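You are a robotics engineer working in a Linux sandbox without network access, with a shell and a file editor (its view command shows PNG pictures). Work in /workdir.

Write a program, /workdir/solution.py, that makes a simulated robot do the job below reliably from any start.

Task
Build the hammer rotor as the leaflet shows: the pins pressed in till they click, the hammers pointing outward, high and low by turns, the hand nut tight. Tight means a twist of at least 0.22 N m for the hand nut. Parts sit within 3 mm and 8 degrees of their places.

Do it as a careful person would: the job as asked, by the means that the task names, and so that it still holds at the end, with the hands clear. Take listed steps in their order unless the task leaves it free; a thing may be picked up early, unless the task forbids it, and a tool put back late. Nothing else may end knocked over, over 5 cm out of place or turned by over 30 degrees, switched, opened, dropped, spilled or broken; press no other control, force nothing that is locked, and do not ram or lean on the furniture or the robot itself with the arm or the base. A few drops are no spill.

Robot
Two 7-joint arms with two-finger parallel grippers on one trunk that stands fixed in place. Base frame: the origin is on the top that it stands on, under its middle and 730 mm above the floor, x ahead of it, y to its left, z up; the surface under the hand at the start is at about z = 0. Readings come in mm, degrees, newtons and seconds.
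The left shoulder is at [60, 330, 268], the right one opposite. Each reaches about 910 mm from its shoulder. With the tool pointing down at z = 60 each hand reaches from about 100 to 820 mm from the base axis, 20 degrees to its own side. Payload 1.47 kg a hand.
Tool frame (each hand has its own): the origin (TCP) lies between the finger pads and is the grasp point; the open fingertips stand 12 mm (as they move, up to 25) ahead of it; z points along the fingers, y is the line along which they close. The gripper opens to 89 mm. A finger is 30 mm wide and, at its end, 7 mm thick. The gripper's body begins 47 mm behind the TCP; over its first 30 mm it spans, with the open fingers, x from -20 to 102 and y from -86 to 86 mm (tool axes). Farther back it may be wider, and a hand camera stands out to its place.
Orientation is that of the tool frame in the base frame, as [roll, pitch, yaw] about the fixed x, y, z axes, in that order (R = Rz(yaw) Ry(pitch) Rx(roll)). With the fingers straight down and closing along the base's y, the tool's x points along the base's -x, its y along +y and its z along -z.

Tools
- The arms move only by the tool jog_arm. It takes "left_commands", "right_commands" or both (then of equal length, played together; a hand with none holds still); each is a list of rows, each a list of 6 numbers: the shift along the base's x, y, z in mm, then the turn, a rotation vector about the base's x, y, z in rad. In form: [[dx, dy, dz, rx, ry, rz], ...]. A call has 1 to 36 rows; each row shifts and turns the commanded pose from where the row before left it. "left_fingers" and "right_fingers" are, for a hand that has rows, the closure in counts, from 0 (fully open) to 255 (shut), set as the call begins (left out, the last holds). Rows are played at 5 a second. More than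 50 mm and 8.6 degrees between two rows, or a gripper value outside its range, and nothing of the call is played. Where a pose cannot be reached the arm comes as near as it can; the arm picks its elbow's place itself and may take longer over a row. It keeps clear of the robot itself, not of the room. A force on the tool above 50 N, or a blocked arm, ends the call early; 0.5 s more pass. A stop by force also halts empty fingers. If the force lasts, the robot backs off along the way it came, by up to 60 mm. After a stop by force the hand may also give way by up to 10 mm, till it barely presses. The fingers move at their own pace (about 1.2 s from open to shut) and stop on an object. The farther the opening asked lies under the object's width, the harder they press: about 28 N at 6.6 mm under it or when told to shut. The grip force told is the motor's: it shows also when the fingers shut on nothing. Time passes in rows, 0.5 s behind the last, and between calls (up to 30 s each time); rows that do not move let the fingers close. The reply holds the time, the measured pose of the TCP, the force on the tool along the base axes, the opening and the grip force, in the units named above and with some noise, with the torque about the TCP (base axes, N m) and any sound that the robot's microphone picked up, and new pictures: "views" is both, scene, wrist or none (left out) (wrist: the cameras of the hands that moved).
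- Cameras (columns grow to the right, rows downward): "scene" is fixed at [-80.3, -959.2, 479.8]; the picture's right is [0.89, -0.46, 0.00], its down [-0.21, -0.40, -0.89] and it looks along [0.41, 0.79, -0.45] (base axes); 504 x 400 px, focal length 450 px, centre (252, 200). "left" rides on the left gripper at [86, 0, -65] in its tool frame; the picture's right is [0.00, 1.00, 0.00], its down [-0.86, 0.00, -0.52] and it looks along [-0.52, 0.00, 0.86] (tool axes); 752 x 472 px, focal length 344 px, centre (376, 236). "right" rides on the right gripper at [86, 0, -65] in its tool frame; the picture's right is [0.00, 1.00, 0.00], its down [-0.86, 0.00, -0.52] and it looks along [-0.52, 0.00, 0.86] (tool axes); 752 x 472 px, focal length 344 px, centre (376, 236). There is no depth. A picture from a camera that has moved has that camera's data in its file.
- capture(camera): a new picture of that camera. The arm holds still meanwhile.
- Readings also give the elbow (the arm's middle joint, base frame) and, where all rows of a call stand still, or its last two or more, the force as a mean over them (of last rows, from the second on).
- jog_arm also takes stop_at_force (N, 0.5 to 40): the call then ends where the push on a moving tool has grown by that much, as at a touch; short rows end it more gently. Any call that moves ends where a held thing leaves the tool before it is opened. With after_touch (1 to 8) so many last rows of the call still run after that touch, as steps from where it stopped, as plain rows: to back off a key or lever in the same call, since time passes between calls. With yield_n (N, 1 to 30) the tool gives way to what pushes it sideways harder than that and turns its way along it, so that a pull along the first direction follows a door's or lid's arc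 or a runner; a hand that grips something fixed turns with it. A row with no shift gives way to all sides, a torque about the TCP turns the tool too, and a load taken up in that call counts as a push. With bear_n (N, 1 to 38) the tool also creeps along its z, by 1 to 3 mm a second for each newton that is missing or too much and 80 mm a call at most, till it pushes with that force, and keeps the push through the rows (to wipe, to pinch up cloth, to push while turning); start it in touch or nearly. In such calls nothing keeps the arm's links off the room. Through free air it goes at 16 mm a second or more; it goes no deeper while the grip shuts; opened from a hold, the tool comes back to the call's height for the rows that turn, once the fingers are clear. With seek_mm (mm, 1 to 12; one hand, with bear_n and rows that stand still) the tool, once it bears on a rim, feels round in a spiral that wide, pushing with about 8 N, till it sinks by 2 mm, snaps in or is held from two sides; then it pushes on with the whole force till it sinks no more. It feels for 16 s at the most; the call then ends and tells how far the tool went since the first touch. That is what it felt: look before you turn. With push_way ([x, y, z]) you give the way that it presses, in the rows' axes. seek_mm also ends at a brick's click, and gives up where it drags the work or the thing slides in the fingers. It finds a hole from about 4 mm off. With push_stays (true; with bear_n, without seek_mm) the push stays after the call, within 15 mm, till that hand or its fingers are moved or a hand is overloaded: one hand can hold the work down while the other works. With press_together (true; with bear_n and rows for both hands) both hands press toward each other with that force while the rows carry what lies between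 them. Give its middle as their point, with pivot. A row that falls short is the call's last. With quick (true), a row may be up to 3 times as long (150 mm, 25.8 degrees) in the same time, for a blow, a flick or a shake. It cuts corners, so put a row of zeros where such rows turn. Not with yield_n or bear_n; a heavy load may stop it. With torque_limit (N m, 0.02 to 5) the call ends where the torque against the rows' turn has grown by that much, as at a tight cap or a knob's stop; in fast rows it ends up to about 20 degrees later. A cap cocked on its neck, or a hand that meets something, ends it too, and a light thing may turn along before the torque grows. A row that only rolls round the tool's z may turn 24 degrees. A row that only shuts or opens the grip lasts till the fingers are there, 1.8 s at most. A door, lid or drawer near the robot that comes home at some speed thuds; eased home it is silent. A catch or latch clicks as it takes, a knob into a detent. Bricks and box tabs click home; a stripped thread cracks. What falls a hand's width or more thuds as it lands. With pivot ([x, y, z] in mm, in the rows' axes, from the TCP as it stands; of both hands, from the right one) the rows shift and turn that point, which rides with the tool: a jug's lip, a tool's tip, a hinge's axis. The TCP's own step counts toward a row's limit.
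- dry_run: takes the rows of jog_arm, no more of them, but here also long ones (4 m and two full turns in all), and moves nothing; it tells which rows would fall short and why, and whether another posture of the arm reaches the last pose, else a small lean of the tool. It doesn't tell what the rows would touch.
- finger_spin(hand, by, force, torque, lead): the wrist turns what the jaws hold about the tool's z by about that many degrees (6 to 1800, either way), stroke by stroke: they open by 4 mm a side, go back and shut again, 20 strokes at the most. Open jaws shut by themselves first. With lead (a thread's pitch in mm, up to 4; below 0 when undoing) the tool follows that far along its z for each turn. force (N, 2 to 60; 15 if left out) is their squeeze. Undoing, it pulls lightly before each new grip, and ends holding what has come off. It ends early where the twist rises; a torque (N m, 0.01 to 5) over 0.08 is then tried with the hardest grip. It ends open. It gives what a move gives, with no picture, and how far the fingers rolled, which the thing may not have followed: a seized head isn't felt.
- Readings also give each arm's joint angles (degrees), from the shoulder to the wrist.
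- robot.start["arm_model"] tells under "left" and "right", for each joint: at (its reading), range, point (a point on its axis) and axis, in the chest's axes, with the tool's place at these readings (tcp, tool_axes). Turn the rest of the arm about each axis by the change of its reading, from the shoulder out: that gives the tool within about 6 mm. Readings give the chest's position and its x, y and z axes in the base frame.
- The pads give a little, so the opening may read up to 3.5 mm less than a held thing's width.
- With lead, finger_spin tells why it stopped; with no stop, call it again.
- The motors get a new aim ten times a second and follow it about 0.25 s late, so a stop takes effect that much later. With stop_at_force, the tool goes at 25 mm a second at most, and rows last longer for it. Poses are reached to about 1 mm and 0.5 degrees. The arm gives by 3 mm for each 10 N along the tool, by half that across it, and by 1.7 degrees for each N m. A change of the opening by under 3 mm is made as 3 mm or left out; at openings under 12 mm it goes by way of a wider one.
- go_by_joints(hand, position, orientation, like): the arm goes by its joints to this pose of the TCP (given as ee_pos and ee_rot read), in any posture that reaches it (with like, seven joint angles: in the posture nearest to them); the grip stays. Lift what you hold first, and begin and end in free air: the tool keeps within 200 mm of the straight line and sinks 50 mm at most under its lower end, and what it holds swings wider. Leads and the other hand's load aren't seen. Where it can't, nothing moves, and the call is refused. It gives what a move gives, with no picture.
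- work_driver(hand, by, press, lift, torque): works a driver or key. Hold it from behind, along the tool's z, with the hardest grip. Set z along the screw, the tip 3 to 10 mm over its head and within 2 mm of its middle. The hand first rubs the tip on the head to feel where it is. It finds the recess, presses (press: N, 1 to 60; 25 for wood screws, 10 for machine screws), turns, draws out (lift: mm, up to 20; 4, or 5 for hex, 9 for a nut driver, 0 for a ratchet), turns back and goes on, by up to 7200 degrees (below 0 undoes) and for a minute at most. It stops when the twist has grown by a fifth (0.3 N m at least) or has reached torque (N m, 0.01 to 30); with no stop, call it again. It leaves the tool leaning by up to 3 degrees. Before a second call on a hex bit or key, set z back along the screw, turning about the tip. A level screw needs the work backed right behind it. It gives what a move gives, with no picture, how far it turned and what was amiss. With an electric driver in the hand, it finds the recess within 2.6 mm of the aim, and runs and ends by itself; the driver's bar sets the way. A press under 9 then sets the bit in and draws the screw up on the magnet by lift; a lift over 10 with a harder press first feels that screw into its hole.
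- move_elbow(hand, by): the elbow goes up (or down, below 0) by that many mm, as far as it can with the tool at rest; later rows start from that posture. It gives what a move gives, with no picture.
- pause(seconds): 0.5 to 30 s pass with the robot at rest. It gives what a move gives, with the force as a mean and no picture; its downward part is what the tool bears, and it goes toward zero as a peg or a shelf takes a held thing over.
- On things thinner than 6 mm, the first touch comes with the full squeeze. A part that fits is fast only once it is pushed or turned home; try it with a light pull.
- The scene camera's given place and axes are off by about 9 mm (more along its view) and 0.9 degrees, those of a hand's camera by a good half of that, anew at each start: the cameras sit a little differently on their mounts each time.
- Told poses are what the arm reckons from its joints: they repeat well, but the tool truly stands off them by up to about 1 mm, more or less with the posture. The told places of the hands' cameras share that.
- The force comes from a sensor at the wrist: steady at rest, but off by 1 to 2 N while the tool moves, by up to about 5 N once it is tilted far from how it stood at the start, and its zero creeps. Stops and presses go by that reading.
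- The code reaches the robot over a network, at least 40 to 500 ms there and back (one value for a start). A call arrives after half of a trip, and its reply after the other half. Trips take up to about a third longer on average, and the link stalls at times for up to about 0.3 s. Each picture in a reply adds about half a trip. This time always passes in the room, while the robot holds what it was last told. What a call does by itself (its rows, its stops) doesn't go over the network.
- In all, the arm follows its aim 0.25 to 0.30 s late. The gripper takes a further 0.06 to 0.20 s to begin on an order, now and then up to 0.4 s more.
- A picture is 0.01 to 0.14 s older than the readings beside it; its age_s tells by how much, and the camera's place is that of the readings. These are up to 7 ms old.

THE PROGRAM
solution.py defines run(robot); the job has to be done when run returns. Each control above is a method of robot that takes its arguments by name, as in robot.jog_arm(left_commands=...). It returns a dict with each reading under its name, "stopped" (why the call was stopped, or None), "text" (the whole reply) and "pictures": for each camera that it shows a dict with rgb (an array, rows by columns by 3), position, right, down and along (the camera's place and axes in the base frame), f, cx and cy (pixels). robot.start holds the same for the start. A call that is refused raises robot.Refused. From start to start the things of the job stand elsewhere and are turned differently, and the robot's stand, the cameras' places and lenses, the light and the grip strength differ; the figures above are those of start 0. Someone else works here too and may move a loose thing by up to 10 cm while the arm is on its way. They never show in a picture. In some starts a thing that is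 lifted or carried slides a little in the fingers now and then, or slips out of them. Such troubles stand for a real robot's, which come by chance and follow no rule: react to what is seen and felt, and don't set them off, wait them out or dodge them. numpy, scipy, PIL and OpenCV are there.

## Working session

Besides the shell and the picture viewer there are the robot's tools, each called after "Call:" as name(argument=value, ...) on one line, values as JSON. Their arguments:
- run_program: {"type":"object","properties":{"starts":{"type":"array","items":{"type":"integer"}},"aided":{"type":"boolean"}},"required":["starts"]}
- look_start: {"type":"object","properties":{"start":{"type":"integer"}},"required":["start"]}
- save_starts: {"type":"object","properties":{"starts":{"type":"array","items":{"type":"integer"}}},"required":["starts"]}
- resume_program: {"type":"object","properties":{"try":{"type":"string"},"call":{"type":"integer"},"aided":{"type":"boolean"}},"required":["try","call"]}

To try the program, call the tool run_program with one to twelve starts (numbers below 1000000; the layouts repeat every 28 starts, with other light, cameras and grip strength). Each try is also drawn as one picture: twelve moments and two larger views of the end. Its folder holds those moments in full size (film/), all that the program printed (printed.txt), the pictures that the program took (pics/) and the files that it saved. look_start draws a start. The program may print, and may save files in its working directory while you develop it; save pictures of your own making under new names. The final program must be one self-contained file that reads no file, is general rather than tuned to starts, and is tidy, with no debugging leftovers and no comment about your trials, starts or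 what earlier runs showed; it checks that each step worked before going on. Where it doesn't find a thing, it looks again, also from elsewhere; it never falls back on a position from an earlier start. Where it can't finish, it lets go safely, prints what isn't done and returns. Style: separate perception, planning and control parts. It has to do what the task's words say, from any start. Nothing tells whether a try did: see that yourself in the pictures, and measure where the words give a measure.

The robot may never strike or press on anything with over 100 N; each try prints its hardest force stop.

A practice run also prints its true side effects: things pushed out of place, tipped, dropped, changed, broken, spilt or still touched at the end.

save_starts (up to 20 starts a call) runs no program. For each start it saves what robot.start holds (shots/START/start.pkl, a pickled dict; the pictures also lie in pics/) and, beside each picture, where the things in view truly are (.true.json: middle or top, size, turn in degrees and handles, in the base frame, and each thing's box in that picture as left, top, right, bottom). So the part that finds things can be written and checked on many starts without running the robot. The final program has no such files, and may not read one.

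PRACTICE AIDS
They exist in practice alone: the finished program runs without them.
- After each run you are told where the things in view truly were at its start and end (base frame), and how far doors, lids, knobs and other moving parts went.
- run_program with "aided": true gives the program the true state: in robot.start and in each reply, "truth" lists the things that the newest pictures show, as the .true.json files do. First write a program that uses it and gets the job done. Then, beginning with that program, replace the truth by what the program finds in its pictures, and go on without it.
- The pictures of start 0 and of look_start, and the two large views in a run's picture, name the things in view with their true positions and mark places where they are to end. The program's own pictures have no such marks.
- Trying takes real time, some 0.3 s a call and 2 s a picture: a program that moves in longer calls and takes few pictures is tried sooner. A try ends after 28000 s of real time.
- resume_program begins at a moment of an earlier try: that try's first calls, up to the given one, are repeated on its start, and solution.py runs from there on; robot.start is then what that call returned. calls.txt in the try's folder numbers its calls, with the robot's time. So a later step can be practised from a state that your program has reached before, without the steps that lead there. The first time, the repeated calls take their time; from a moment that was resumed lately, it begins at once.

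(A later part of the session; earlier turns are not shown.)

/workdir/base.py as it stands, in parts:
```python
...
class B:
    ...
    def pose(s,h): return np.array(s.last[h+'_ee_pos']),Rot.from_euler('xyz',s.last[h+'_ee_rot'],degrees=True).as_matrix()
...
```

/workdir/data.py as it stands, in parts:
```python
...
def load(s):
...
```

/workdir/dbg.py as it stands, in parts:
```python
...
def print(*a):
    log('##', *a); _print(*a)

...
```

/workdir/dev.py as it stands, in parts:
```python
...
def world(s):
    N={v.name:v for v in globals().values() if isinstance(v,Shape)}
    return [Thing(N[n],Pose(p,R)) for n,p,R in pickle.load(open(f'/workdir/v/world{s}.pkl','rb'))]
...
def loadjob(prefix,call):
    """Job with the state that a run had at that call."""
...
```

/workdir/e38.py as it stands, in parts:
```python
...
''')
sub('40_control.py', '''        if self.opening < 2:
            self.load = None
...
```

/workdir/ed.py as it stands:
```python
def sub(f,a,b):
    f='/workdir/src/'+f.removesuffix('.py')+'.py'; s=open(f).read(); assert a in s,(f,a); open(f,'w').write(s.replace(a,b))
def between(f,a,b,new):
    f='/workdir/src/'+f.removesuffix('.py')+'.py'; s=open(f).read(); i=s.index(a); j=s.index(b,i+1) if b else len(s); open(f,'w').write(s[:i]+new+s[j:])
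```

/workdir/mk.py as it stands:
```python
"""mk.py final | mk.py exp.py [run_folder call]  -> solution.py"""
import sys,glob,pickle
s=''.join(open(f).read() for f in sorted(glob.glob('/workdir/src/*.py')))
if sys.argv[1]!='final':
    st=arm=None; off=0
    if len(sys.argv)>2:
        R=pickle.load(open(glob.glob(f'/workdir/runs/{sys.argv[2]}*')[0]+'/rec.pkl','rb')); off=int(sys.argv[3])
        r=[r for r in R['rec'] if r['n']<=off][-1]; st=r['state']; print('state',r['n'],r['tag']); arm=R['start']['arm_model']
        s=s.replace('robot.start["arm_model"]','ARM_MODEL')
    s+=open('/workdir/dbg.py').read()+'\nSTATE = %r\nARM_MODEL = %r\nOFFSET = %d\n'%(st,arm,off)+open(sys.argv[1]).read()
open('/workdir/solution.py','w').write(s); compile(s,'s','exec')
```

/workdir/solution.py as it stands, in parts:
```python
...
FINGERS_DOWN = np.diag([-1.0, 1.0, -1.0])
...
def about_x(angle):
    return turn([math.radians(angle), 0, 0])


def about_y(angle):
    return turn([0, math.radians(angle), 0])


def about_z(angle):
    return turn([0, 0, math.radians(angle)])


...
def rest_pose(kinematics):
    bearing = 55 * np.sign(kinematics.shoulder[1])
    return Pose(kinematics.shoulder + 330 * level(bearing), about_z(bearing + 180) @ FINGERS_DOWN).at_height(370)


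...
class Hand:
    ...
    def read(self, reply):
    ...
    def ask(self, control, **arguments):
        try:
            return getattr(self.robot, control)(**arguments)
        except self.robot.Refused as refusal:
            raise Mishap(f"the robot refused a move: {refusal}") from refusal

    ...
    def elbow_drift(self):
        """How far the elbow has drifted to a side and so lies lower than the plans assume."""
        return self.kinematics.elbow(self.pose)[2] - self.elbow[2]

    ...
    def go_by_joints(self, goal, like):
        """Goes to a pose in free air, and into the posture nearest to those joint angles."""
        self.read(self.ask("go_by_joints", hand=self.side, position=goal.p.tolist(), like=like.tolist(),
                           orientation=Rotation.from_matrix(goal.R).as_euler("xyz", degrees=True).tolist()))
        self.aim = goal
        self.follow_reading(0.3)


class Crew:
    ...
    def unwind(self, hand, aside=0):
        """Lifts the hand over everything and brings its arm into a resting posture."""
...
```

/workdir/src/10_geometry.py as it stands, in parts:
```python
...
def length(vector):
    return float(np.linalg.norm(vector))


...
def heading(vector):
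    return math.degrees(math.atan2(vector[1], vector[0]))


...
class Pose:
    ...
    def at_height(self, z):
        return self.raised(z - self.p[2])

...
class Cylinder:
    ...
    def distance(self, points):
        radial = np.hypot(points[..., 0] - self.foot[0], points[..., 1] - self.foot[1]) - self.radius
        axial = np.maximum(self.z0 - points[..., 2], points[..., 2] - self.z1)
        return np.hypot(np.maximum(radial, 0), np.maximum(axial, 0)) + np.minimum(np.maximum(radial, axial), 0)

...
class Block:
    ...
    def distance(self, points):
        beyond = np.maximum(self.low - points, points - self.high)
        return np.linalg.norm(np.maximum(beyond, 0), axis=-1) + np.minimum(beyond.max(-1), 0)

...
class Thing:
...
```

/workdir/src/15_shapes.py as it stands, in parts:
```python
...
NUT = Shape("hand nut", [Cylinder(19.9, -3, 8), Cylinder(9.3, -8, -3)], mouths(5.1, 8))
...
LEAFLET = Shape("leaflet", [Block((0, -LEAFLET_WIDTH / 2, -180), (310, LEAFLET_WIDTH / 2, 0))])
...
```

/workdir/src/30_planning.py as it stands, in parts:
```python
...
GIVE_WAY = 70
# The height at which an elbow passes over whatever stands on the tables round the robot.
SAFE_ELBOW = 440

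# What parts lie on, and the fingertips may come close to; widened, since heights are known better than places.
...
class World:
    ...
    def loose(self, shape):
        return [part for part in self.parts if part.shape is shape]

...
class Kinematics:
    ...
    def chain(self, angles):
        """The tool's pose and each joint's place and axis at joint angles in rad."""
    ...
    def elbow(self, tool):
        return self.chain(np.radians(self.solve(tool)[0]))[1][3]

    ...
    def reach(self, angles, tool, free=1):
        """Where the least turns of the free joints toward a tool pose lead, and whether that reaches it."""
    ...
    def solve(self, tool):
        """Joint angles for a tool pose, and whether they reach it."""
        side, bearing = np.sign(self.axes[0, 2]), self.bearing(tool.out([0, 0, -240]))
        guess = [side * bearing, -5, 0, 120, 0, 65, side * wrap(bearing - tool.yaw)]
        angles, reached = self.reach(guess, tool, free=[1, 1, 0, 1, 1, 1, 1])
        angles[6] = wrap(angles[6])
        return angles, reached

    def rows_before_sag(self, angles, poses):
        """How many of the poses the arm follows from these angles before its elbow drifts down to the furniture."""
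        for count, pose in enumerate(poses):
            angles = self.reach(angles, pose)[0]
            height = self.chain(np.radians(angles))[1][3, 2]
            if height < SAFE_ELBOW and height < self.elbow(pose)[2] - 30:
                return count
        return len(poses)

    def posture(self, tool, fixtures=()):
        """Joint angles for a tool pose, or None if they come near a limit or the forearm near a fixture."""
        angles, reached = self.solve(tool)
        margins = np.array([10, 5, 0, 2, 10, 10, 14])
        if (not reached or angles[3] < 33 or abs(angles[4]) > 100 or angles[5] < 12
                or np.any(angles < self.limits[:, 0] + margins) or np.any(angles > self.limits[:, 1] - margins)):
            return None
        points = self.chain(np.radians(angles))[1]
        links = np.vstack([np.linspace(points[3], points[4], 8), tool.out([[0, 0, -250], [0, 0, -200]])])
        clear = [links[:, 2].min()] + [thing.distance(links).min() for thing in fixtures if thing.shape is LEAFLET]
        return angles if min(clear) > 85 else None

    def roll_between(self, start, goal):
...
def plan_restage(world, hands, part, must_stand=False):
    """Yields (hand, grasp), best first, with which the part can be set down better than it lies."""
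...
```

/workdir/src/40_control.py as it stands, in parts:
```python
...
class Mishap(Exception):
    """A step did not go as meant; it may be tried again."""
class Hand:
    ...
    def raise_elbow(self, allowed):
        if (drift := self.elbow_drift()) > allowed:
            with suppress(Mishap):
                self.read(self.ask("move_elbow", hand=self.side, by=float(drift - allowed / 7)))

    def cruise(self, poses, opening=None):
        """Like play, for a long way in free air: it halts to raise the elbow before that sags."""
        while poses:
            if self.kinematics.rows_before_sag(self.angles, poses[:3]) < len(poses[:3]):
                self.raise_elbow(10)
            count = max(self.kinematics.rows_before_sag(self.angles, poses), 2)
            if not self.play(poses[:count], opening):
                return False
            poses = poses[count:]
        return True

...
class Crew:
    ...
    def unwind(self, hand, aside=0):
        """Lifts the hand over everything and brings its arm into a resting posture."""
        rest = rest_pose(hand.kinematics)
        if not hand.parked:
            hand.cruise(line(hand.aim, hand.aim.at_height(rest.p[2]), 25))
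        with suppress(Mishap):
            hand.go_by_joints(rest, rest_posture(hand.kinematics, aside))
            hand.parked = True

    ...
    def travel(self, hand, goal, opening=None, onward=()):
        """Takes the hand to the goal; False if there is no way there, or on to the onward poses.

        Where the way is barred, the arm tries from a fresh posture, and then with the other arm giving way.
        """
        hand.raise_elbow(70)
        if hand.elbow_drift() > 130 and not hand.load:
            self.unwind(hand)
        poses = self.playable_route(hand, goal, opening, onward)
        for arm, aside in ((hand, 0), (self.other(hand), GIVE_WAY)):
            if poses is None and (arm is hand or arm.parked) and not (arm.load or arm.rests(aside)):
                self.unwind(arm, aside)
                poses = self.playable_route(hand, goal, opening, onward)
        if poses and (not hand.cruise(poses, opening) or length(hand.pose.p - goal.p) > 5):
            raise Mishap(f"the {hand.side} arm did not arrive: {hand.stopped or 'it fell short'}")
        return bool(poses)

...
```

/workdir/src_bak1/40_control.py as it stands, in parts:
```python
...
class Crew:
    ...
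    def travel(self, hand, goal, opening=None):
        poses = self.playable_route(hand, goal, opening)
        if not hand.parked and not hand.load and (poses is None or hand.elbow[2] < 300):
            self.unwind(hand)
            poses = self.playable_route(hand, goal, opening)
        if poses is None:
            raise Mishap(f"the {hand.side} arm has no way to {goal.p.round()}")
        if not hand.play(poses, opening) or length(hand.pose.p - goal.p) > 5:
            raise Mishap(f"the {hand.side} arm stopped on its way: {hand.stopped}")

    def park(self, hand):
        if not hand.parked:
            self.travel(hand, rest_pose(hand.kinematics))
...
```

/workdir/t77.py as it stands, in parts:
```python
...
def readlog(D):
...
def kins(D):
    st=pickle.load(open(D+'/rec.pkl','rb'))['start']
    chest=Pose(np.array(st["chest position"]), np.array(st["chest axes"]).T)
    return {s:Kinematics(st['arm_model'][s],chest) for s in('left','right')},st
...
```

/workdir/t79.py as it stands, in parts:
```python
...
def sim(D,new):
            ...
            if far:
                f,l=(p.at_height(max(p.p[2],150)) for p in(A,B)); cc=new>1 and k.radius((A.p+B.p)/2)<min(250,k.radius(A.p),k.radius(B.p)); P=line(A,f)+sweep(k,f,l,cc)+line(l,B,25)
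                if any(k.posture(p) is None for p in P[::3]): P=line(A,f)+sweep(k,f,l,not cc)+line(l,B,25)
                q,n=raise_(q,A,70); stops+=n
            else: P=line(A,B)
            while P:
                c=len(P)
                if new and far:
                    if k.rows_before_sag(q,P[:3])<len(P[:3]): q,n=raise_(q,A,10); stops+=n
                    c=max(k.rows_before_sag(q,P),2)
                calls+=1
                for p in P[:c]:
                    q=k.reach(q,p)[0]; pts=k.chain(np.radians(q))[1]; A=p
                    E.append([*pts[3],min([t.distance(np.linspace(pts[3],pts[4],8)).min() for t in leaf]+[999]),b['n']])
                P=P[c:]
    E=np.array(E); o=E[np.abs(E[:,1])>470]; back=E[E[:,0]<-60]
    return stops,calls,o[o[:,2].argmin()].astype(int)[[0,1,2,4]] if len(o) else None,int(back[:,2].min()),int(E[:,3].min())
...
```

```bash
cd /workdir; for r in 024_start165 032_start305 035_start333; do grep -A9 "# plan hand nut left \[8" runs/$r/log.txt | grep "stop_at_force" | cut -c1-260; done; python3 - <<'E'
import sys; sys.path.insert(0,'.')
from t77 import *
for r in ('024_start165','032_start305','035_start333'):
    D='runs/'+r; K,st=kins(D); k=K['left']; R=pickle.load(open(D+'/rec.pkl','rb'))['rec']
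    leaf=[Thing(LEAFLET,Pose(np.array(x[1]),np.array(x[2]))) for x in R[-1]['state']['fixtures'] if x[0]=='leaflet'][0]
    for l in readlog(D):
        if l['side']=='left' and l['pose'].p[0]>820 and l['pose'].p[2]<50 and l['rows']>3:
            out=[]
            for q in (l['q'],k.solve(l['pose'])[0]):
                _,p,a=k.chain(np.radians(q)); out+= [q.round(), leaf.distance(np.linspace(p[3],p[4],8)).round(), leaf.distance([p[3]+80*a[3],p[3]-80*a[3]]).round()]
            print(r,l['n'],l['pose'].p,*out[:3],'\n     nominal',*out[3:])
E
ls runs/059_start389/film/ keep | head -40
```

```text
658 t1343 cpu209 jog_arm {'left_commands': 18, 'stop_at_force': 6} [877.1, 113.1, 38.3] [179.6, -35.1, -16.2] F [-0.7, 0.0, 0.5] T [0.0, -0.06, 0.03] w 55.7 0.0 q [10, 81, 16, 34, -19, 31, 4] ez265  | the left forearm leant on something, up to 7 N
663 t1355 cpu209 jog_arm {'left_commands': 15, 'stop_at_force': 4} [581.3, 132.9, 33.0] [-179.9, -29.8, -104.8] F [-0.3, -0.4, 0.6] T [0.06, -0.03, 0.02] w 38.4 22.9 q [-36, 53, 54, 107, -16, 42, -86] ez422 STOP | stopped in row 15 (left hand): asked force
643 t1179 cpu113 jog_arm {'left_commands': 18, 'stop_at_force': 6} [875.3, 110.7, 38.6] [-180.0, -35.0, -15.1] F [-0.9, 1.1, 0.2] T [-0.11, -0.1, -0.06] w 55.7 0.2 q [17, 79, -6, 37, 8, 30, -3] ez273  | 
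648 t1191 cpu113 jog_arm {'left_commands': 15, 'stop_at_force': 4} [579.9, 165.6, 30.7] [179.8, -30.1, 75.0] F [-1.1, 0.7, 0.8] T [-0.11, -0.15, -0.09] w 38.9 27.2 q [66, 46, -45, 106, 2, 46, 103] ez443 STOP | stopped in row 15 (left hand): asked force
988 t2130 cpu223 jog_arm {'left_commands': 18, 'stop_at_force': 6} [876.1, 114.1, 38.2] [-179.9, -35.1, -17.1] F [-0.5, -2.1, 0.6] T [0.31, 0.01, 0.21] w 55.2 0.0 q [16, 79, -4, 36, 8, 30, -6] ez273  | 
993 t2144 cpu223 jog_arm {'left_commands': 15, 'stop_at_force': 4} [581.9, 171.7, 31.1] [180.0, -29.9, -135.0] F [0.4, -1.5, 1.6] T [0.27, 0.06, -0.08] w 39.3 26.9 q [-13, 46, 26, 90, 6, 65, -129] ez437 STOP | stopped in row 15 (left hand): asked force
024_start165 633 [839.1   2.2  37.2] [ 17.  82.  17.  32. -15.  33.  -6.] [142. 153. 164. 175. 186. 197. 208. 219.] [ 67. 217.] 
     nominal [ 22.  80.   0.  34.   9.  32. -14.] [154. 164. 175. 185. 195. 206. 216. 226.] [ 88. 220.]
024_start165 658 [877.1 113.1  38.3] [ 10.  81.  16.  34. -19.  31.   4.] [113. 118. 124. 130. 135. 141. 147. 152.] [ 36. 189.] 
     nominal [15. 79.  0. 35.  3. 30. -3.] [124. 128. 133. 137. 142. 147. 151. 156.] [ 56. 192.]
032_start305 615 [836.6   4.3  38.3] [ 23.  78.  -3.  38.  13.  30. -16.] [160. 169. 179. 188. 198. 207. 216. 226.] [ 97. 224.] 
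     nominal [ 22.  78.   0.  39.   9.  29. -14.] [160. 169. 179. 188. 198. 208. 217. 227.] [ 94. 225.]
032_start305 616 [836.5   3.7  36.3] [ 24.  78.  -4.  38.  13.  30. -15.] [163. 173. 183. 193. 203. 213. 222. 232.] [101. 226.] 
     nominal [ 22.  78.   0.  38.   8.  29. -13.] [159. 168. 178. 188. 198. 207. 217. 227.] [ 93. 225.]
032_start305 643 [875.3 110.7  38.6] [17. 79. -6. 37.  8. 30. -3.] [129. 134. 138. 142. 147. 151. 155. 160.] [ 66. 193.] 
     nominal [15. 79.  0. 37.  0. 30. -0.] [126. 131. 136. 141. 146. 151. 156. 160.] [ 58. 194.]
035_start333 960 [837.9   2.5  37.5] [ 23.  80.  -3.  34.  13.  32. -15.] [155. 165. 175. 185. 196. 206. 216. 226.] [ 92. 219.] 
     nominal [ 22.  80.   0.  35.   8.  31. -13.] [155. 165. 175. 185. 196. 206. 216. 226.] [ 90. 221.]
035_start333 961 [839.6   2.4  35.5] [ 23.  83.  -3.  29.  12.  34. -15.] [147. 158. 170. 181. 192. 204. 215. 226.] [ 84. 211.] 
     nominal [ 22.  82.   0.  31.   9.  33. -14.] [149. 160. 170. 181. 192. 203. 214. 224.] [ 83. 215.]
035_start333 988 [876.1 114.1  38.2] [16. 79. -4. 36.  8. 30. -6.] [126. 131. 135. 139. 144. 148. 152. 157.] [ 61. 191.] 
     nominal [15. 79.  0. 37.  3. 29. -4.] [124. 129. 133. 137. 141. 146. 150. 154.] [ 56. 192.]
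keep:
027_start282
028_start292
028_start293
028_start294
028_start295
028_start296
028_start297
028_start298
028_start299
029_start288
032_start300
032_start301
032_start302
032_start303
032_start304
032_start305
032_start306
032_start307
032_start308
032_start309
032_start310
032_start311
033_start313
033_start319
033_start321
034_start313
035_start324
035_start325
035_start326
035_start327
035_start328
035_start329
035_start330
035_start331
035_start332
035_start333
035_start334
035_start335
037_start336
```

```bash
cd /workdir; grep -n "def slanted_grasps\|def any_grasps\|def plan_restage\|def feasible\|def plan_fetch" src/30_planning.py; sed -n '/^def straight_grasps/,/^def tool_at_seat/p' src/30_planning.py | tail -n +20; sed -n '/^def plan_restage/,/^def /p' src/30_planning.py; grep -n "\.posture(" src/*.py
```

```text
424:def plan_fetch(world, hands, part, seat):
524:def plan_restage(world, hands, part, must_stand=False):


def closing_lines(shape, pose):
    """Yields the level lines along which a part can be pinched: direction, width and points of contact."""
    axis, solid = pose.R[:, 2], shape.solids[0]
    if shape is HAMMER:
        for k in range(3):
            if abs(pose.R[2, k]) < 0.3:
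                spans = [[0] if j == k else np.linspace(-1, 1, 7) * min(solid.high[j], 8) for j in range(3)]
                contacts = list(itertools.product(*spans))
                yield from ((side * pose.R[:, k], 2 * solid.high[k], contacts) for side in (1, -1))
        return
    spine = np.linspace(solid.z0, solid.z1, 41)[:, None] * UP
    if pose.tilt < 5:
        yield from ((level(yaw), GRIPS[shape][0], spine) for yaw in range(0, 360, 15))
        return
    yield from ((side * unit(np.cross(axis, UP)), GRIPS[shape][0], spine) for side in (1, -1))
    if pose.tilt > 80:
        yield from ((side * level(heading(axis)), 2 * shape.top, circle(0.7 * solid.radius, 16)[0]) for side in (1, -1))


def leaning_grasps(world, part):
    """Grasps with the tool leaning about the line of closing, as deep as the floor allows."""
    shape, pose = part.shape, side_up(part.shape, part.pose)
    floors = [thing for thing in world.floors() if thing.distance(pose.p) < 70]
    for closing, width, contacts in closing_lines(shape, pose):
        contacts, tip, slender = pose.out(contacts), fingertip(width), shape is PIN and width < PIN.top
        sideways = unit(np.cross(closing, UP))
        plumb = np.column_stack([-sideways, closing, np.cross(closing, sideways)])
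        tips = np.array(list(itertools.product(np.linspace(-PAD_HALF_WIDTH, PAD_HALF_WIDTH, 13),
                                               np.array([-1, 1]) * (width / 2 + 5), [tip, tip - 6])))
        for lean in range(-55, 56, 5):
            R, grasps = plumb @ about_y(lean), []
            for shift in (-20, 0, 20) if slender else range(-12, 13, 3):
                lag = PAD_HALF_WIDTH * np.sign(R[2, 0]) * R[:, 0] * (slender and pose.tilt > 45 and abs(lean) > 15)
                tool = Pose(contacts.mean(0) + shift * sideways + lag - tip * R[:, 2], R)
                sinks = np.arange(8, -12, -0.5) if shape is not DISC else np.array([5.5 - 15.5 * abs(R[2, 0])])
                trials = tool.out(tips) - sinks[:, None, None] * UP
                room = np.min([trials[..., 2]] + [floor.distance(trials) for floor in floors], axis=(0, 2))
                tool = tool.raised(-sinks[np.argmax(room > FLOOR_ROOM)])
                x, _, z = tool.into(contacts).T
                held = np.clip(np.minimum(PAD_HALF_WIDTH - np.abs(x), tip - z) / 3, 0, 1).mean()
                held *= 11 if slender else 1
                if held > 0.3 and room.max() > FLOOR_ROOM:
                    cost = 25 * (1 - min(held, 0.8)) + (lean / 20) ** 2 + abs(shift) / 50
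                    grasps.append(Grasp(tool, tool.inverse() @ pose, width, cost))
            yield from dict.fromkeys(grasps[:1] + sorted(grasps, key=lambda grasp: grasp.cost)[:1] + grasps[-1:])


def fit_fingers(world, part, grasp):
    """The grasp with the opening that leaves most room, and dearer if that is little; None if too little."""
    if world.floor_gap(Thing(hand_shape(grasp.width), grasp.tool)) < FLOOR_ROOM - 0.5:
        return None
    obstacles, options = world.obstacles([part]), []
    for play in (8.0, 4.0):
        hand = hand_shape(min(grasp.width + 2 * play, WIDEST))
        room = min(gap(Thing(hand, drawn_back(grasp.tool, back)), obstacles, 12) for back in (0, 25, HOVER))
        room *= world.floor_gap(Thing(hand, grasp.tool)) > FLOOR_ROOM - 0.5
        options.append((min(room, 1.5 * play), play))
        if room > 6:
            break
    room, play = max(options)
    if room <= 2:
        return None
    return replace(grasp, cost=grasp.cost + 12 - room, opening=min(grasp.width + 2 * play, WIDEST))


def with_room(world, part, options):
    """Yields the (cost, hand, grasp, ...) options that the fingers fit, cheapest first, without their cost."""
    fitted = []
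    for cost, hand, grasp, *rest in sorted(options, key=lambda option: option[0]) + [(math.inf, None, None)]:
        fitted.sort(key=lambda option: option[0])
        while fitted and fitted[0][0] <= cost:
            yield fitted.pop(0)[1:]
        if grasp and not world.has_failed(hand, grasp.tool) and (roomy := fit_fingers(world, part, grasp)):
            fitted.append((cost + roomy.cost - grasp.cost, hand, roomy, *rest))


def entry_height(seat):
    """How far above its seat a part first meets the rotor."""
    tip = {PIN: FLANGE_TOP, DISC: SHAFT_TOP, WASHER: SHAFT_TOP, NUT: SHAFT_TOP}.get(seat.shape, PIN_FOOT + 2 * PIN.top)
    return tip - (seat.pose.p[2] + seat.shape.bottom)


def tool_at_seat(world, seat, spin, inhand):
def plan_restage(world, hands, part, must_stand=False):
    """Yields (hand, grasp), best first, with which the part can be set down better than it lies."""
    options = []
    for grasp in leaning_grasps(world, part):
        for release, hand in itertools.product(releases(part.shape, grasp.inhand, grasp.width)[:1], hands):
            outward = level(hand.kinematics.bearing(part.pose.p))
            wrist = hand.kinematics.radius(grasp.tool.out([0, 0, -247]))
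            strain = 6 * abs(np.cross(outward, grasp.tool.R[:, 2])[2]) + ((wrist - 450) / 150) ** 2
            if 170 < wrist < 725 and (release.stands or not must_stand):
                options.append((grasp.cost + release.cost + strain, hand, grasp, release))
    for _, hand, grasp, release in sorted(options, key=lambda option: option[0]):
        if (not world.has_failed(hand, grasp.tool) and reachable(world, hand.kinematics, grasp.tool)
                and (grasp := fit_fingers(world, part, grasp))):
            load = Thing(part.shape, grasp.inhand)
            places = resting_places(world, hand.kinematics, load, grasp.width, grasp.tool, release, but=[part])
            lifted, shape = grasp.tool.raised(LIFT), hand_shape(grasp.width, load)
            if any(any(routes(world, hand.kinematics, lifted, tool.raised(LIFT), shape))
                   for tool in itertools.islice(places, 3)):
                yield hand, grasp


def come_to_rest(world, load, tool):
src/30_planning.py:244:                and all(kinematics.posture(pose, world.fixtures) is not None for pose in across[::-2])):
src/30_planning.py:403:        if (angles := kinematics.posture(tool, world.fixtures)) is not None:
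src/30_planning.py:413:        if room > 2 and cost < best[0] and kinematics.posture(over_seat(tool, seat), world.fixtures) is not None:
src/30_planning.py:421:    return all(kinematics.posture(pose, world.fixtures) is not None for pose in poses)
src/30_planning.py:431:        if (angles := hand.kinematics.posture(grasp.tool, world.fixtures)) is not None:
src/30_planning.py:514:            if (angles := kinematics.posture(tool, world.fixtures)) is not None:
src/30_planning.py:624:        if all(kinematics.posture(tool, world.fixtures) is not None
src/30_planning.py:634:        return (kinematics.posture(hand.pose, world.fixtures) is not None
src/30_planning.py:647:        return (kinematics.posture(tool, world.fixtures) is not None
src/30_planning.py:662:            angles = kinematics.posture(tool, world.fixtures)
```

```bash
cd /workdir; cat > t80.py <<'E'
from dev import *
job=loadjob('032_start305',641); w=job.world
leaf=[t for t in w.fixtures if t.shape is LEAFLET][0]; print(leaf.pose.out([[0,207,0],[0,-207,0],[310,207,0],[310,-207,0]]))
part=w.loose(NUT)[0]; print(part.pose.p)
seen=set()
for hand,g in itertools.islice(plan_restage(w,job.hands,part),120):
    k=hand.kinematics; q=k.solve(g.tool)[0]; _,p,a=k.chain(np.radians(q))
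    key=(hand.side,round(g.tool.tilt),round(heading(g.tool.R[:,2])))
    if key in seen: continue
    seen.add(key)
    print(key,round(g.cost,1),q.round(),p[3].round(),leaf.distance([p[3],p[3]+80*a[3]]).round())
E
python3 t80.py; sed -n '/^def reachable/,/^def /p' src/30_planning.py
```

```text
[[324.55 245.01   0.  ]
 [738.47 236.55   0.  ]
 [327.62 395.27 271.13]
 [741.54 386.81 271.13]]
[879.56 110.36  16.  ]
('left', 35, -15) 8.2 [15. 78.  0. 37.  0. 29. -0.] [348. 253. 276.] [127.  59.]
('left', 40, 0) 9.2 [ 16.  75.   0.  45. -26.  23.  37.] [345. 248. 292.] [138.  71.]
('left', 40, -30) 9.2 [ 14.  75.   0.  45.  26.  23. 143.] [348. 258. 292.] [130.  62.]
('left', 45, 0) 10.2 [ 15.  73.   0.  50. -41.  16.  50.] [346. 253. 303.] [139.  71.]
('left', 45, -30) 10.2 [ 15.  73.   0.  50.  41.  16. -50.] [346. 253. 303.] [139.  71.]
('left', 45, 15) 10.2 [ 19.  78.   0.  38. -47.  33.  67.] [342. 234. 276.] [143.  76.]
('left', 45, -45) 10.2 [ 11.  78.   0.  38.  47.  33. -67.] [352. 271. 276.] [110.  41.]
('left', 50, 15) 11.4 [ 18.  76.   0.  44. -60.  29.  80.] [342. 236. 288.] [148.  81.]
('left', 55, 15) 12.7 [ 19.  75.   0.  47. -74.  28.  93.] [341. 235. 294.] [151.  84.]
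('left', 30, -15) 19.2 [15. 79.  0. 33.  0. 38. -0.] [348. 253. 272.] [125.  57.]
('left', 40, 15) 17.5 [ 19.  80.   0.  34. -36.  37.  58.] [341. 233. 267.] [140.  73.]
('left', 40, -45) 17.5 [ 11.  80.   0.  34.  36.  37. 122.] [352. 273. 267.] [104.  35.]
('left', 35, 0) 19.6 [  16.   75.    0.   43.  -19.   30. -150.] [344. 245. 293.] [141.  74.]
('left', 35, -30) 19.6 [ 13.  75.   0.  43.  19.  30. 150.] [349. 261. 293.] [128.  59.]
def reachable(world, kinematics, tool):
    """Whether the arm can come in to a tool pose and lift off from it."""
    poses = (tool, drawn_back(tool), tool.raised(40))
    return all(kinematics.posture(pose, world.fixtures) is not None for pose in poses)


def plan_fetch(world, hands, part, seat):
```

```bash
cd /workdir; cat > e39.py <<'E'
from ed import sub
sub('30_planning.py', '''    def rows_before_sag(self, angles, poses):
        """How many of the poses the arm follows from these angles before its elbow drifts down to the furniture."""
        for count, pose in enumerate(poses):
            angles = self.reach(angles, pose)[0]
            height = self.chain(np.radians(angles))[1][3, 2]
            if height < SAFE_ELBOW and height < self.elbow(pose)[2] - 30:
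                return count
        return len(poses)
''', '''    def elbow_room(self, angles, fixtures):
        """The elbow's height, and how far the bulge at its side keeps from the leaflet."""
        _, points, axes = self.chain(np.radians(angles))
        gaps = [thing.distance(points[3] + 80 * axes[3]) for thing in fixtures if thing.shape is LEAFLET]
        return np.array([points[3, 2], min(gaps, default=math.inf)])

    def rows_before_sag(self, angles, poses, fixtures):
        """How many of the poses the arm follows from these angles before its elbow drifts toward the furniture."""
        for count, pose in enumerate(poses):
            angles = self.reach(angles, pose)[0]
            planned = self.elbow_room(self.solve(pose)[0], fixtures)
            if np.any(self.elbow_room(angles, fixtures) < np.minimum(AMPLE_ELBOW_ROOM, planned - (30, 8))):
                return count
        return len(poses)
''')
sub('30_planning.py', '''# The height at which an elbow passes over whatever stands on the tables round the robot.
SAFE_ELBOW = 440
''', '''# An elbow is safe at this height over whatever stands round the robot, and at this distance from the leaflet.
AMPLE_ELBOW_ROOM = (440, 130)
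''')
sub('30_planning.py', '''        return angles if min(clear) > 85 else None
''', '''        return angles if min(clear) > 85 and self.elbow_room(angles, fixtures)[1] > 52 else None
''')
sub('40_control.py', '''    def cruise(self, poses, opening=None):''', '''    def cruise(self, poses, fixtures, opening=None):''')
sub('40_control.py', '''poses[:3]) < len(poses[:3]):
                self.raise_elbow(10)
            count = max(self.kinematics.rows_before_sag(self.angles, poses), 2)''', '''poses[:3], fixtures) < len(poses[:3]):
                self.raise_elbow(2)
            count = max(self.kinematics.rows_before_sag(self.angles, poses, fixtures), 2)''')
sub('40_control.py', "at_height(rest.p[2]), 25))", "at_height(rest.p[2]), 25), self.world.fixtures)")
sub('40_control.py', "hand.cruise(poses, opening)", "hand.cruise(poses, self.world.fixtures, opening)")
E
PYTHONPATH=. python3 e39.py; sed -i 's/k.rows_before_sag(q,P\[:3\])/k.rows_before_sag(q,P[:3],leaf)/; s/k.rows_before_sag(q,P),2/k.rows_before_sag(q,P,leaf),2/; s/raise_(q,A,10)/raise_(q,A,2)/; s/min(\[t.distance(np.linspace(pts\[3\],pts\[4\],8)).min() for t in leaf\]+\[999\])/min(999,k.elbow_room(q,leaf)[1])/' t79.py; time python3 t79.py
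```

```text
024_start165 | 17 367 [-122  475  452   88] 375 38
032_start300 | 58 730 [-135  471  441  336] 387 436
032_start301 | 8 246 [-93 515 442 316] 387 509
032_start302 | 9 281 [-122  480  448   73] 388 463
032_start303 | 9 293 [ 31 570 441 248] 387 449
032_start304 | 46 524 [313 472 333 327] 386 376
032_start305 | 9 328 [-117  488  446  722] 386 100
032_start306 | 4 231 [ -39 -549  442  470] 387 476
032_start307 | 10 278 [ -71 -532  441  311] 387 485
032_start308 | 4 236 [-107  501  444   73] 387 467
032_start309 | 12 294 [ -89 -517  444   91] 387 439
032_start310 | 6 251 [-120  492  441  221] 387 461
032_start311 | 16 323 [-32 549 446 454] 388 479
035_start324 | 30 444 [  44 -572  440  650] 387 458
035_start325 | 73 729 [  22 -577  428 1041] 386 359
035_start326 | 82 788 [-121  489  441  785] 387 416
035_start327 | 35 486 [-124  485  442   73] 387 392
035_start328 | 25 427 [ -55 -543  440   91] 387 409
035_start329 | 57 644 [ 97 569 441 311] 386 411
035_start330 | 25 458 [-98 506 447 380] 383 366
035_start331 | 19 360 [  2 566 440 398] 386 470
035_start332 | 23 432 [ -8 562 440 509] 387 470
035_start333 | 32 492 [-125  487  440  402] 385 56
035_start334 | 29 481 [ -95 -515  440  714] 387 434
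035_start335 | 22 427 [-121  489  441   73] 387 474
real	2m6.747s
user	3m45.562s
sys	0m0.135s
```

```bash
cd /workdir; sed -i 's/    E=np.array(E); o=/    E=np.array(E); globals()["EE"]=E; o=/' t79.py; python3 - <<'E'
import sys; sys.path.insert(0,'.')
import t79
t79.sim('runs/024_start165',2); E=t79.EE; print(E[E[:,3]<75].astype(int))
t79.sim('runs/032_start304',2); E=t79.EE; print(E[E[:,4]==327].astype(int)[::3])
E
./lg 032_start304 | grep "^32[3-7] " | cut -c1-170
```

```text
[[328 350 395  64 531]
 [327 348 396  66 533]
 [340 228 262  68 633]
 [344 276 338  69 658]
 [350 264 267  38 658]
 [350 265 288  47 660]
 [348 267 306  55 662]
 [346 268 319  61 662]
 [345 267 326  65 662]]
[[255 310 491 647 327]
 [261 348 486 672 327]
 [274 389 465 688 327]
 [288 429 430 695 327]
 [302 457 384 692 327]
 [313 472 333 679 327]]
323 t615 {left 18 stop_at_force: 6} [570.0 118.3 30.9] [-179.9 35.0 -134.9] F [-0.6 -0.2 0.5] T [0.01 -0.03 -0.01] w 35.7 0.0 ez490  | 
324 t616 {left 1 f255} [570.3 119.0 30.6] [-179.9 35.0 -134.9] F [-0.3 -0.1 0.2] T [0.03 -0.02 0.0] w 19.9 28.1 ez490  | 
325 t618 {left 4} [570.1 118.8 60.8] [-179.9 35.0 -134.9] F [-0.5 -0.4 0.3] T [0.05 -0.03 0.01] w 19.9 27.7 ez503  | 
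327 t622 {left 19} [590.5 148.6 60.5] [-180.0 -54.9 -120.1] F [-0.1 -0.1 0.4] T [0.06 -0.04 0.04] w 19.9 28.0 ez411  | 
```

```bash
cd /workdir; cat > e40.py <<'E'
from ed import sub
sub('30_planning.py', "fixtures)[1] > 52 else", "fixtures)[1] > 65 else")
sub('40_control.py', '''    def cruise(self, poses, fixtures, opening=None):
        """Like play, for a long way in free air: it halts to raise the elbow before that sags."""
        while poses:
            if self.kinematics.rows_before_sag(self.angles, poses[:3], fixtures) < len(poses[:3]):
                self.raise_elbow(2)
''', '''    def mind_elbow(self, poses, fixtures):
        """Raises the elbow if it would sag on the way through the poses."""
        if self.kinematics.rows_before_sag(self.angles, poses, fixtures) < len(poses):
            self.raise_elbow(2)

    def cruise(self, poses, fixtures, opening=None):
        """Like play, for a long way in free air: it halts to raise the elbow before that sags."""
        while poses:
            self.mind_elbow(poses[:3], fixtures)
''')
sub('40_control.py', '''        if poses and (not hand.cruise(poses, self.world.fixtures, opening) or length(hand.pose.p - goal.p) > 5):
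            raise Mishap(f"the {hand.side} arm did not arrive: {hand.stopped or 'it fell short'}")
        return bool(poses)
''', '''        if poses is None:
            return False
        if not hand.cruise(poses, self.world.fixtures, opening) or length(hand.pose.p - goal.p) > 5:
            raise Mishap(f"the {hand.side} arm did not arrive: {hand.stopped or 'it fell short'}")
        hand.mind_elbow(onward, self.world.fixtures)
        return True
''')
E
PYTHONPATH=. python3 e40.py; python3 - <<'E'
import sys; sys.path.insert(0,'.')
from t77 import *
D='runs/024_start165'; K,st=kins(D); k=K['left']; R=pickle.load(open(D+'/rec.pkl','rb'))['rec']
leaf=[Thing(LEAFLET,Pose(np.array(x[1]),np.array(x[2]))) for x in R[-1]['state']['fixtures'] if x[0]=='leaflet']
L={l['n']:l for l in readlog(D)}
a,b=L[657],L[658]
print(a['q'],k.elbow_room(a['q'],leaf),k.elbow_room(k.solve(a['pose'])[0],leaf))
for q3 in (-20,-10,0,5,10,20):
    q=k.solve(a['pose'])[0]; q[2]=q3; q=k.reach(q,a['pose'],[1,1,0,1,1,1,1])[0]; q2=k.reach(q,b['pose'])[0]
    print(q3,k.elbow_room(q,leaf),k.elbow_room(q2,leaf),q2.round(),k.rows_before_sag(q,[b['pose']],leaf))
E
cat full.py
```

```text
[  6.  58.  13.  67. -22.  22.  13.] [379.94  98.49] [386.   129.53]
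-20 [377.18 168.92] [265.1   84.84] [ 21.  81. -20.  34.  30.  32. -13.] 1
-10 [383.63 150.08] [269.41  69.85] [18. 80. -9. 35. 15. 31. -8.] 1
0 [386.   129.53] [270.99  53.62] [14. 79.  2. 36.  0. 30. -3.] 1
5 [385.12 118.41] [270.39  45.64] [12. 79.  7. 36. -7. 30.  0.] 0
10 [383.67 107.47] [268.97  38.22] [ 10.  80.  12.  35. -15.  31.   3.] 0
20 [377.22  84.6 ] [264.39  26.2 ] [  7.  81.  23.  34. -29.  32.   7.] 0
def main(job):
    try:
        job.build(); print('built')
    except Mishap as m:
        print(m, job.undone())
    job.clear_hands()
```

```bash
cd /workdir; cat > p15.py <<'E'
def main(job):
    R, L = job.hands; k = L.kinematics
    for h in job.hands: job.crew.unwind(h)
    for pose in (Pose(np.array([800., 120, 350]), about_z(-15) @ about_y(-35) @ about_x(180)), rest_pose(k), Pose(np.array([280., 330, 350]), about_z(180) @ FINGERS_DOWN)):
        for q3, by in ((12, None), (12, 30), (25, None), (25, 60), (-40, None), (-40, 150)):
            q = k.solve(pose)[0]; q[2] = q3; q = k.reach(q, pose, [1, 1, 0, 1, 1, 1, 1])[0]
            try:
                L.go_by_joints(pose, q); a, d = L.angles.copy(), L.elbow_drift()
                L.read(L.ask("move_elbow", hand='left', by=float(by or d)))
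                print(pose.p, q3, by, a[:3], round(d, 1), '->', L.angles[:3], round(L.elbow_drift(), 1), (L.pose.p - pose.p))
            except Mishap as m: print(m)
E
python3 mk.py p15.py
```

```text
(no output)
```

Call:
run_program(starts=[0], aided=true)

```text
start 0: the program ran to its end; ended at 60 s after 40 calls; force stops 0; side effects: none; picture: runs/061_start0/film.png
truly, at the start (base frame, mm): rotor hub middle [386.0, -169.0, 53.0], turned -69.0 degrees; short spacer middle [290.0, 71.0, 13.0], turned -104.0 degrees; mill hammer middle [291.0, -388.0, 19.0], turned -3.0 degrees; long spacer middle [491.0, 157.0, 23.0], turned -106.0 degrees; long spacer middle [326.0, 252.0, 23.0], turned -116.0 degrees; mill hammer middle [288.0, -444.0, 19.0], turned -6.0 degrees; short spacer middle [248.0, 52.0, 13.0], turned -14.0 degrees; mill hammer middle [286.0, -500.0, 19.0], turned -5.0 degrees; long spacer middle [512.0, 58.0, 23.0], turned 108.0 degrees; long spacer middle [410.0, 260.0, 23.0], turned -112.0 degrees; mill hammer middle [283.0, -556.0, 19.0], turned -1.0 degrees; rotor disc middle [441.0, -402.0, 20.0], turned -110.0 degrees; rotor washer middle [393.0, -548.0, 17.0], turned -93.0 degrees; hammer pin middle [456.0, 237.0, 43.0], turned -92.0 degrees; hammer pin middle [454.0, 181.0, 43.0], turned -92.0 degrees; hammer pin middle [453.0, 126.0, 43.0], turned -92.0 degrees
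truly, at the end (base frame, mm): rotor hub middle [386.0, -169.0, 53.0], turned -69.0 degrees; short spacer middle [290.0, 71.0, 13.0], turned -104.0 degrees; mill hammer middle [291.0, -388.0, 19.0], turned -3.0 degrees; long spacer middle [491.0, 157.0, 23.0], turned -106.0 degrees; long spacer middle [326.0, 252.0, 23.0], turned -116.0 degrees; mill hammer middle [288.0, -444.0, 19.0], turned -6.0 degrees; short spacer middle [110.0, 45.0, 5.0], turned 103.0 degrees; short spacer middle [248.0, 52.0, 13.0], turned -14.0 degrees; mill hammer middle [286.0, -500.0, 19.0], turned -5.0 degrees; long spacer middle [512.0, 58.0, 23.0], turned 108.0 degrees; long spacer middle [410.0, 260.0, 23.0], turned -112.0 degrees; mill hammer middle [283.0, -556.0, 19.0], turned -1.0 degrees; rotor disc middle [441.0, -402.0, 20.0], turned -110.0 degrees; rotor washer middle [393.0, -548.0, 17.0], turned -93.0 degrees; hammer pin middle [456.0, 237.0, 43.0], turned -92.0 degrees; hammer pin middle [454.0, 181.0, 43.0], turned -92.0 degrees
[800. 120. 350.] 12 None [ 8.4 36.7 12.2] 1.7 -> [ 8.4 36.7 12.2] 1.6 [0.1 2.1 0. ]
[800. 120. 350.] 12 30 [ 8.7 36.9 12.1] 1.6 -> [ 8.7 36.9 12.1] 1.6 [ 0.2 -0.1 -0.1]
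[800. 120. 350.] 25 None [ 2.2 38.2 23.4] 5.0 -> [ 2.2 38.2 23.4] 5.1 [ 0.1  0.2 -0.2]
[800. 120. 350.] 25 60 [ 2.2 38.2 23.4] 5.1 -> [ 2.2 38.2 23.4] 4.9 [ 0.2  0.2 -0.2]
[800. 120. 350.] -40 None [ 36.6  41.3 -37.1] 11.2 -> [ 30.3  38.6 -24.8] 5.4 [0.3 0.1 0.1]
[800. 120. 350.] -40 150 [ 36.6  41.2 -37. ] 11.6 -> [ 32.1  39.1 -28.1] 6.4 [0.2 0.3 0.2]
[249.18 600.42 370.  ] 12 None [-71.8 -29.1  12. ] 2.0 -> [-71.7 -29.   12. ] 2.2 [ 0.02 -0.12  0.  ]
[249.18 600.42 370.  ] 12 30 [-71.7 -29.   12. ] 2.2 -> [-71.7 -29.   12. ] 2.2 [ 0.02 -0.12  0.  ]
[249.18 600.42 370.  ] 25 None [-86.4 -31.1  22.2] 7.4 -> [-79.7 -29.9  17.6] 4.4 [0.12 0.18 0.2 ]
[249.18 600.42 370.  ] 25 60 [-85.7 -31.   21.7] 7.4 -> [-71.2 -28.9  11.7] 2.4 [ 0.12  0.28 -0.6 ]
[249.18 600.42 370.  ] -40 None [  5.5 -41.1 -39. ] 35.8 -> [-31.5 -29.7 -17. ] 4.7 [ 0.02 -0.12 -0.3 ]
[249.18 600.42 370.  ] -40 150 [  5.4 -41.1 -38.7] 35.4 -> [-46.7 -28.3  -5.9] 0.6 [ 0.22 -0.02 -0.4 ]
[280. 330. 350.] 12 None [-22.1 -52.1  12.1] 6.8 -> [-18.7 -51.5  10.2] 4.7 [-0.1 -0.1 -0.3]
[280. 330. 350.] 12 30 [-20.2 -51.8  11. ] 5.9 -> [ -5.6 -50.4   3. ] 0.8 [-0.2  0.  -0.4]
[280. 330. 350.] 25 None [-54.6 -61.6  26.2] 46.4 -> [-14.6 -51.1   8.1] 2.6 [ 0.2  0.  -0.2]
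[280. 330. 350.] 25 60 [-54.5 -61.6  26.3] 46.6 -> [ -7.2 -50.6   4.1] 0.8 [-0.1  0.1 -0.3]
[280. 330. 350.] -40 None [ 57.1 -62.3 -27. ] 51.3 -> [ 13.3 -50.9  -7.3] 2.9 [-0.1 -0.3 -0.3]
[280. 330. 350.] -40 150 [ 56.9 -62.6 -26.8] 50.1 -> [ 16.7 -51.4  -9. ] 4.4 [ 0.  -0.2 -0.2]
```

```bash
cd /workdir; cat > e41.py <<'E'
from ed import sub
sub('40_control.py', "by=float(drift - allowed / 7)", "by=float(drift)")
sub('40_control.py', "self.raise_elbow(2)", "self.raise_elbow(6)")
E
PYTHONPATH=. python3 e41.py; python3 mk.py final; python3 lint.py; cp -r src src_bak15; python3 mk.py full.py
```

```text
undefined set()
unused []
long [] blank3 0 lines 2731
```

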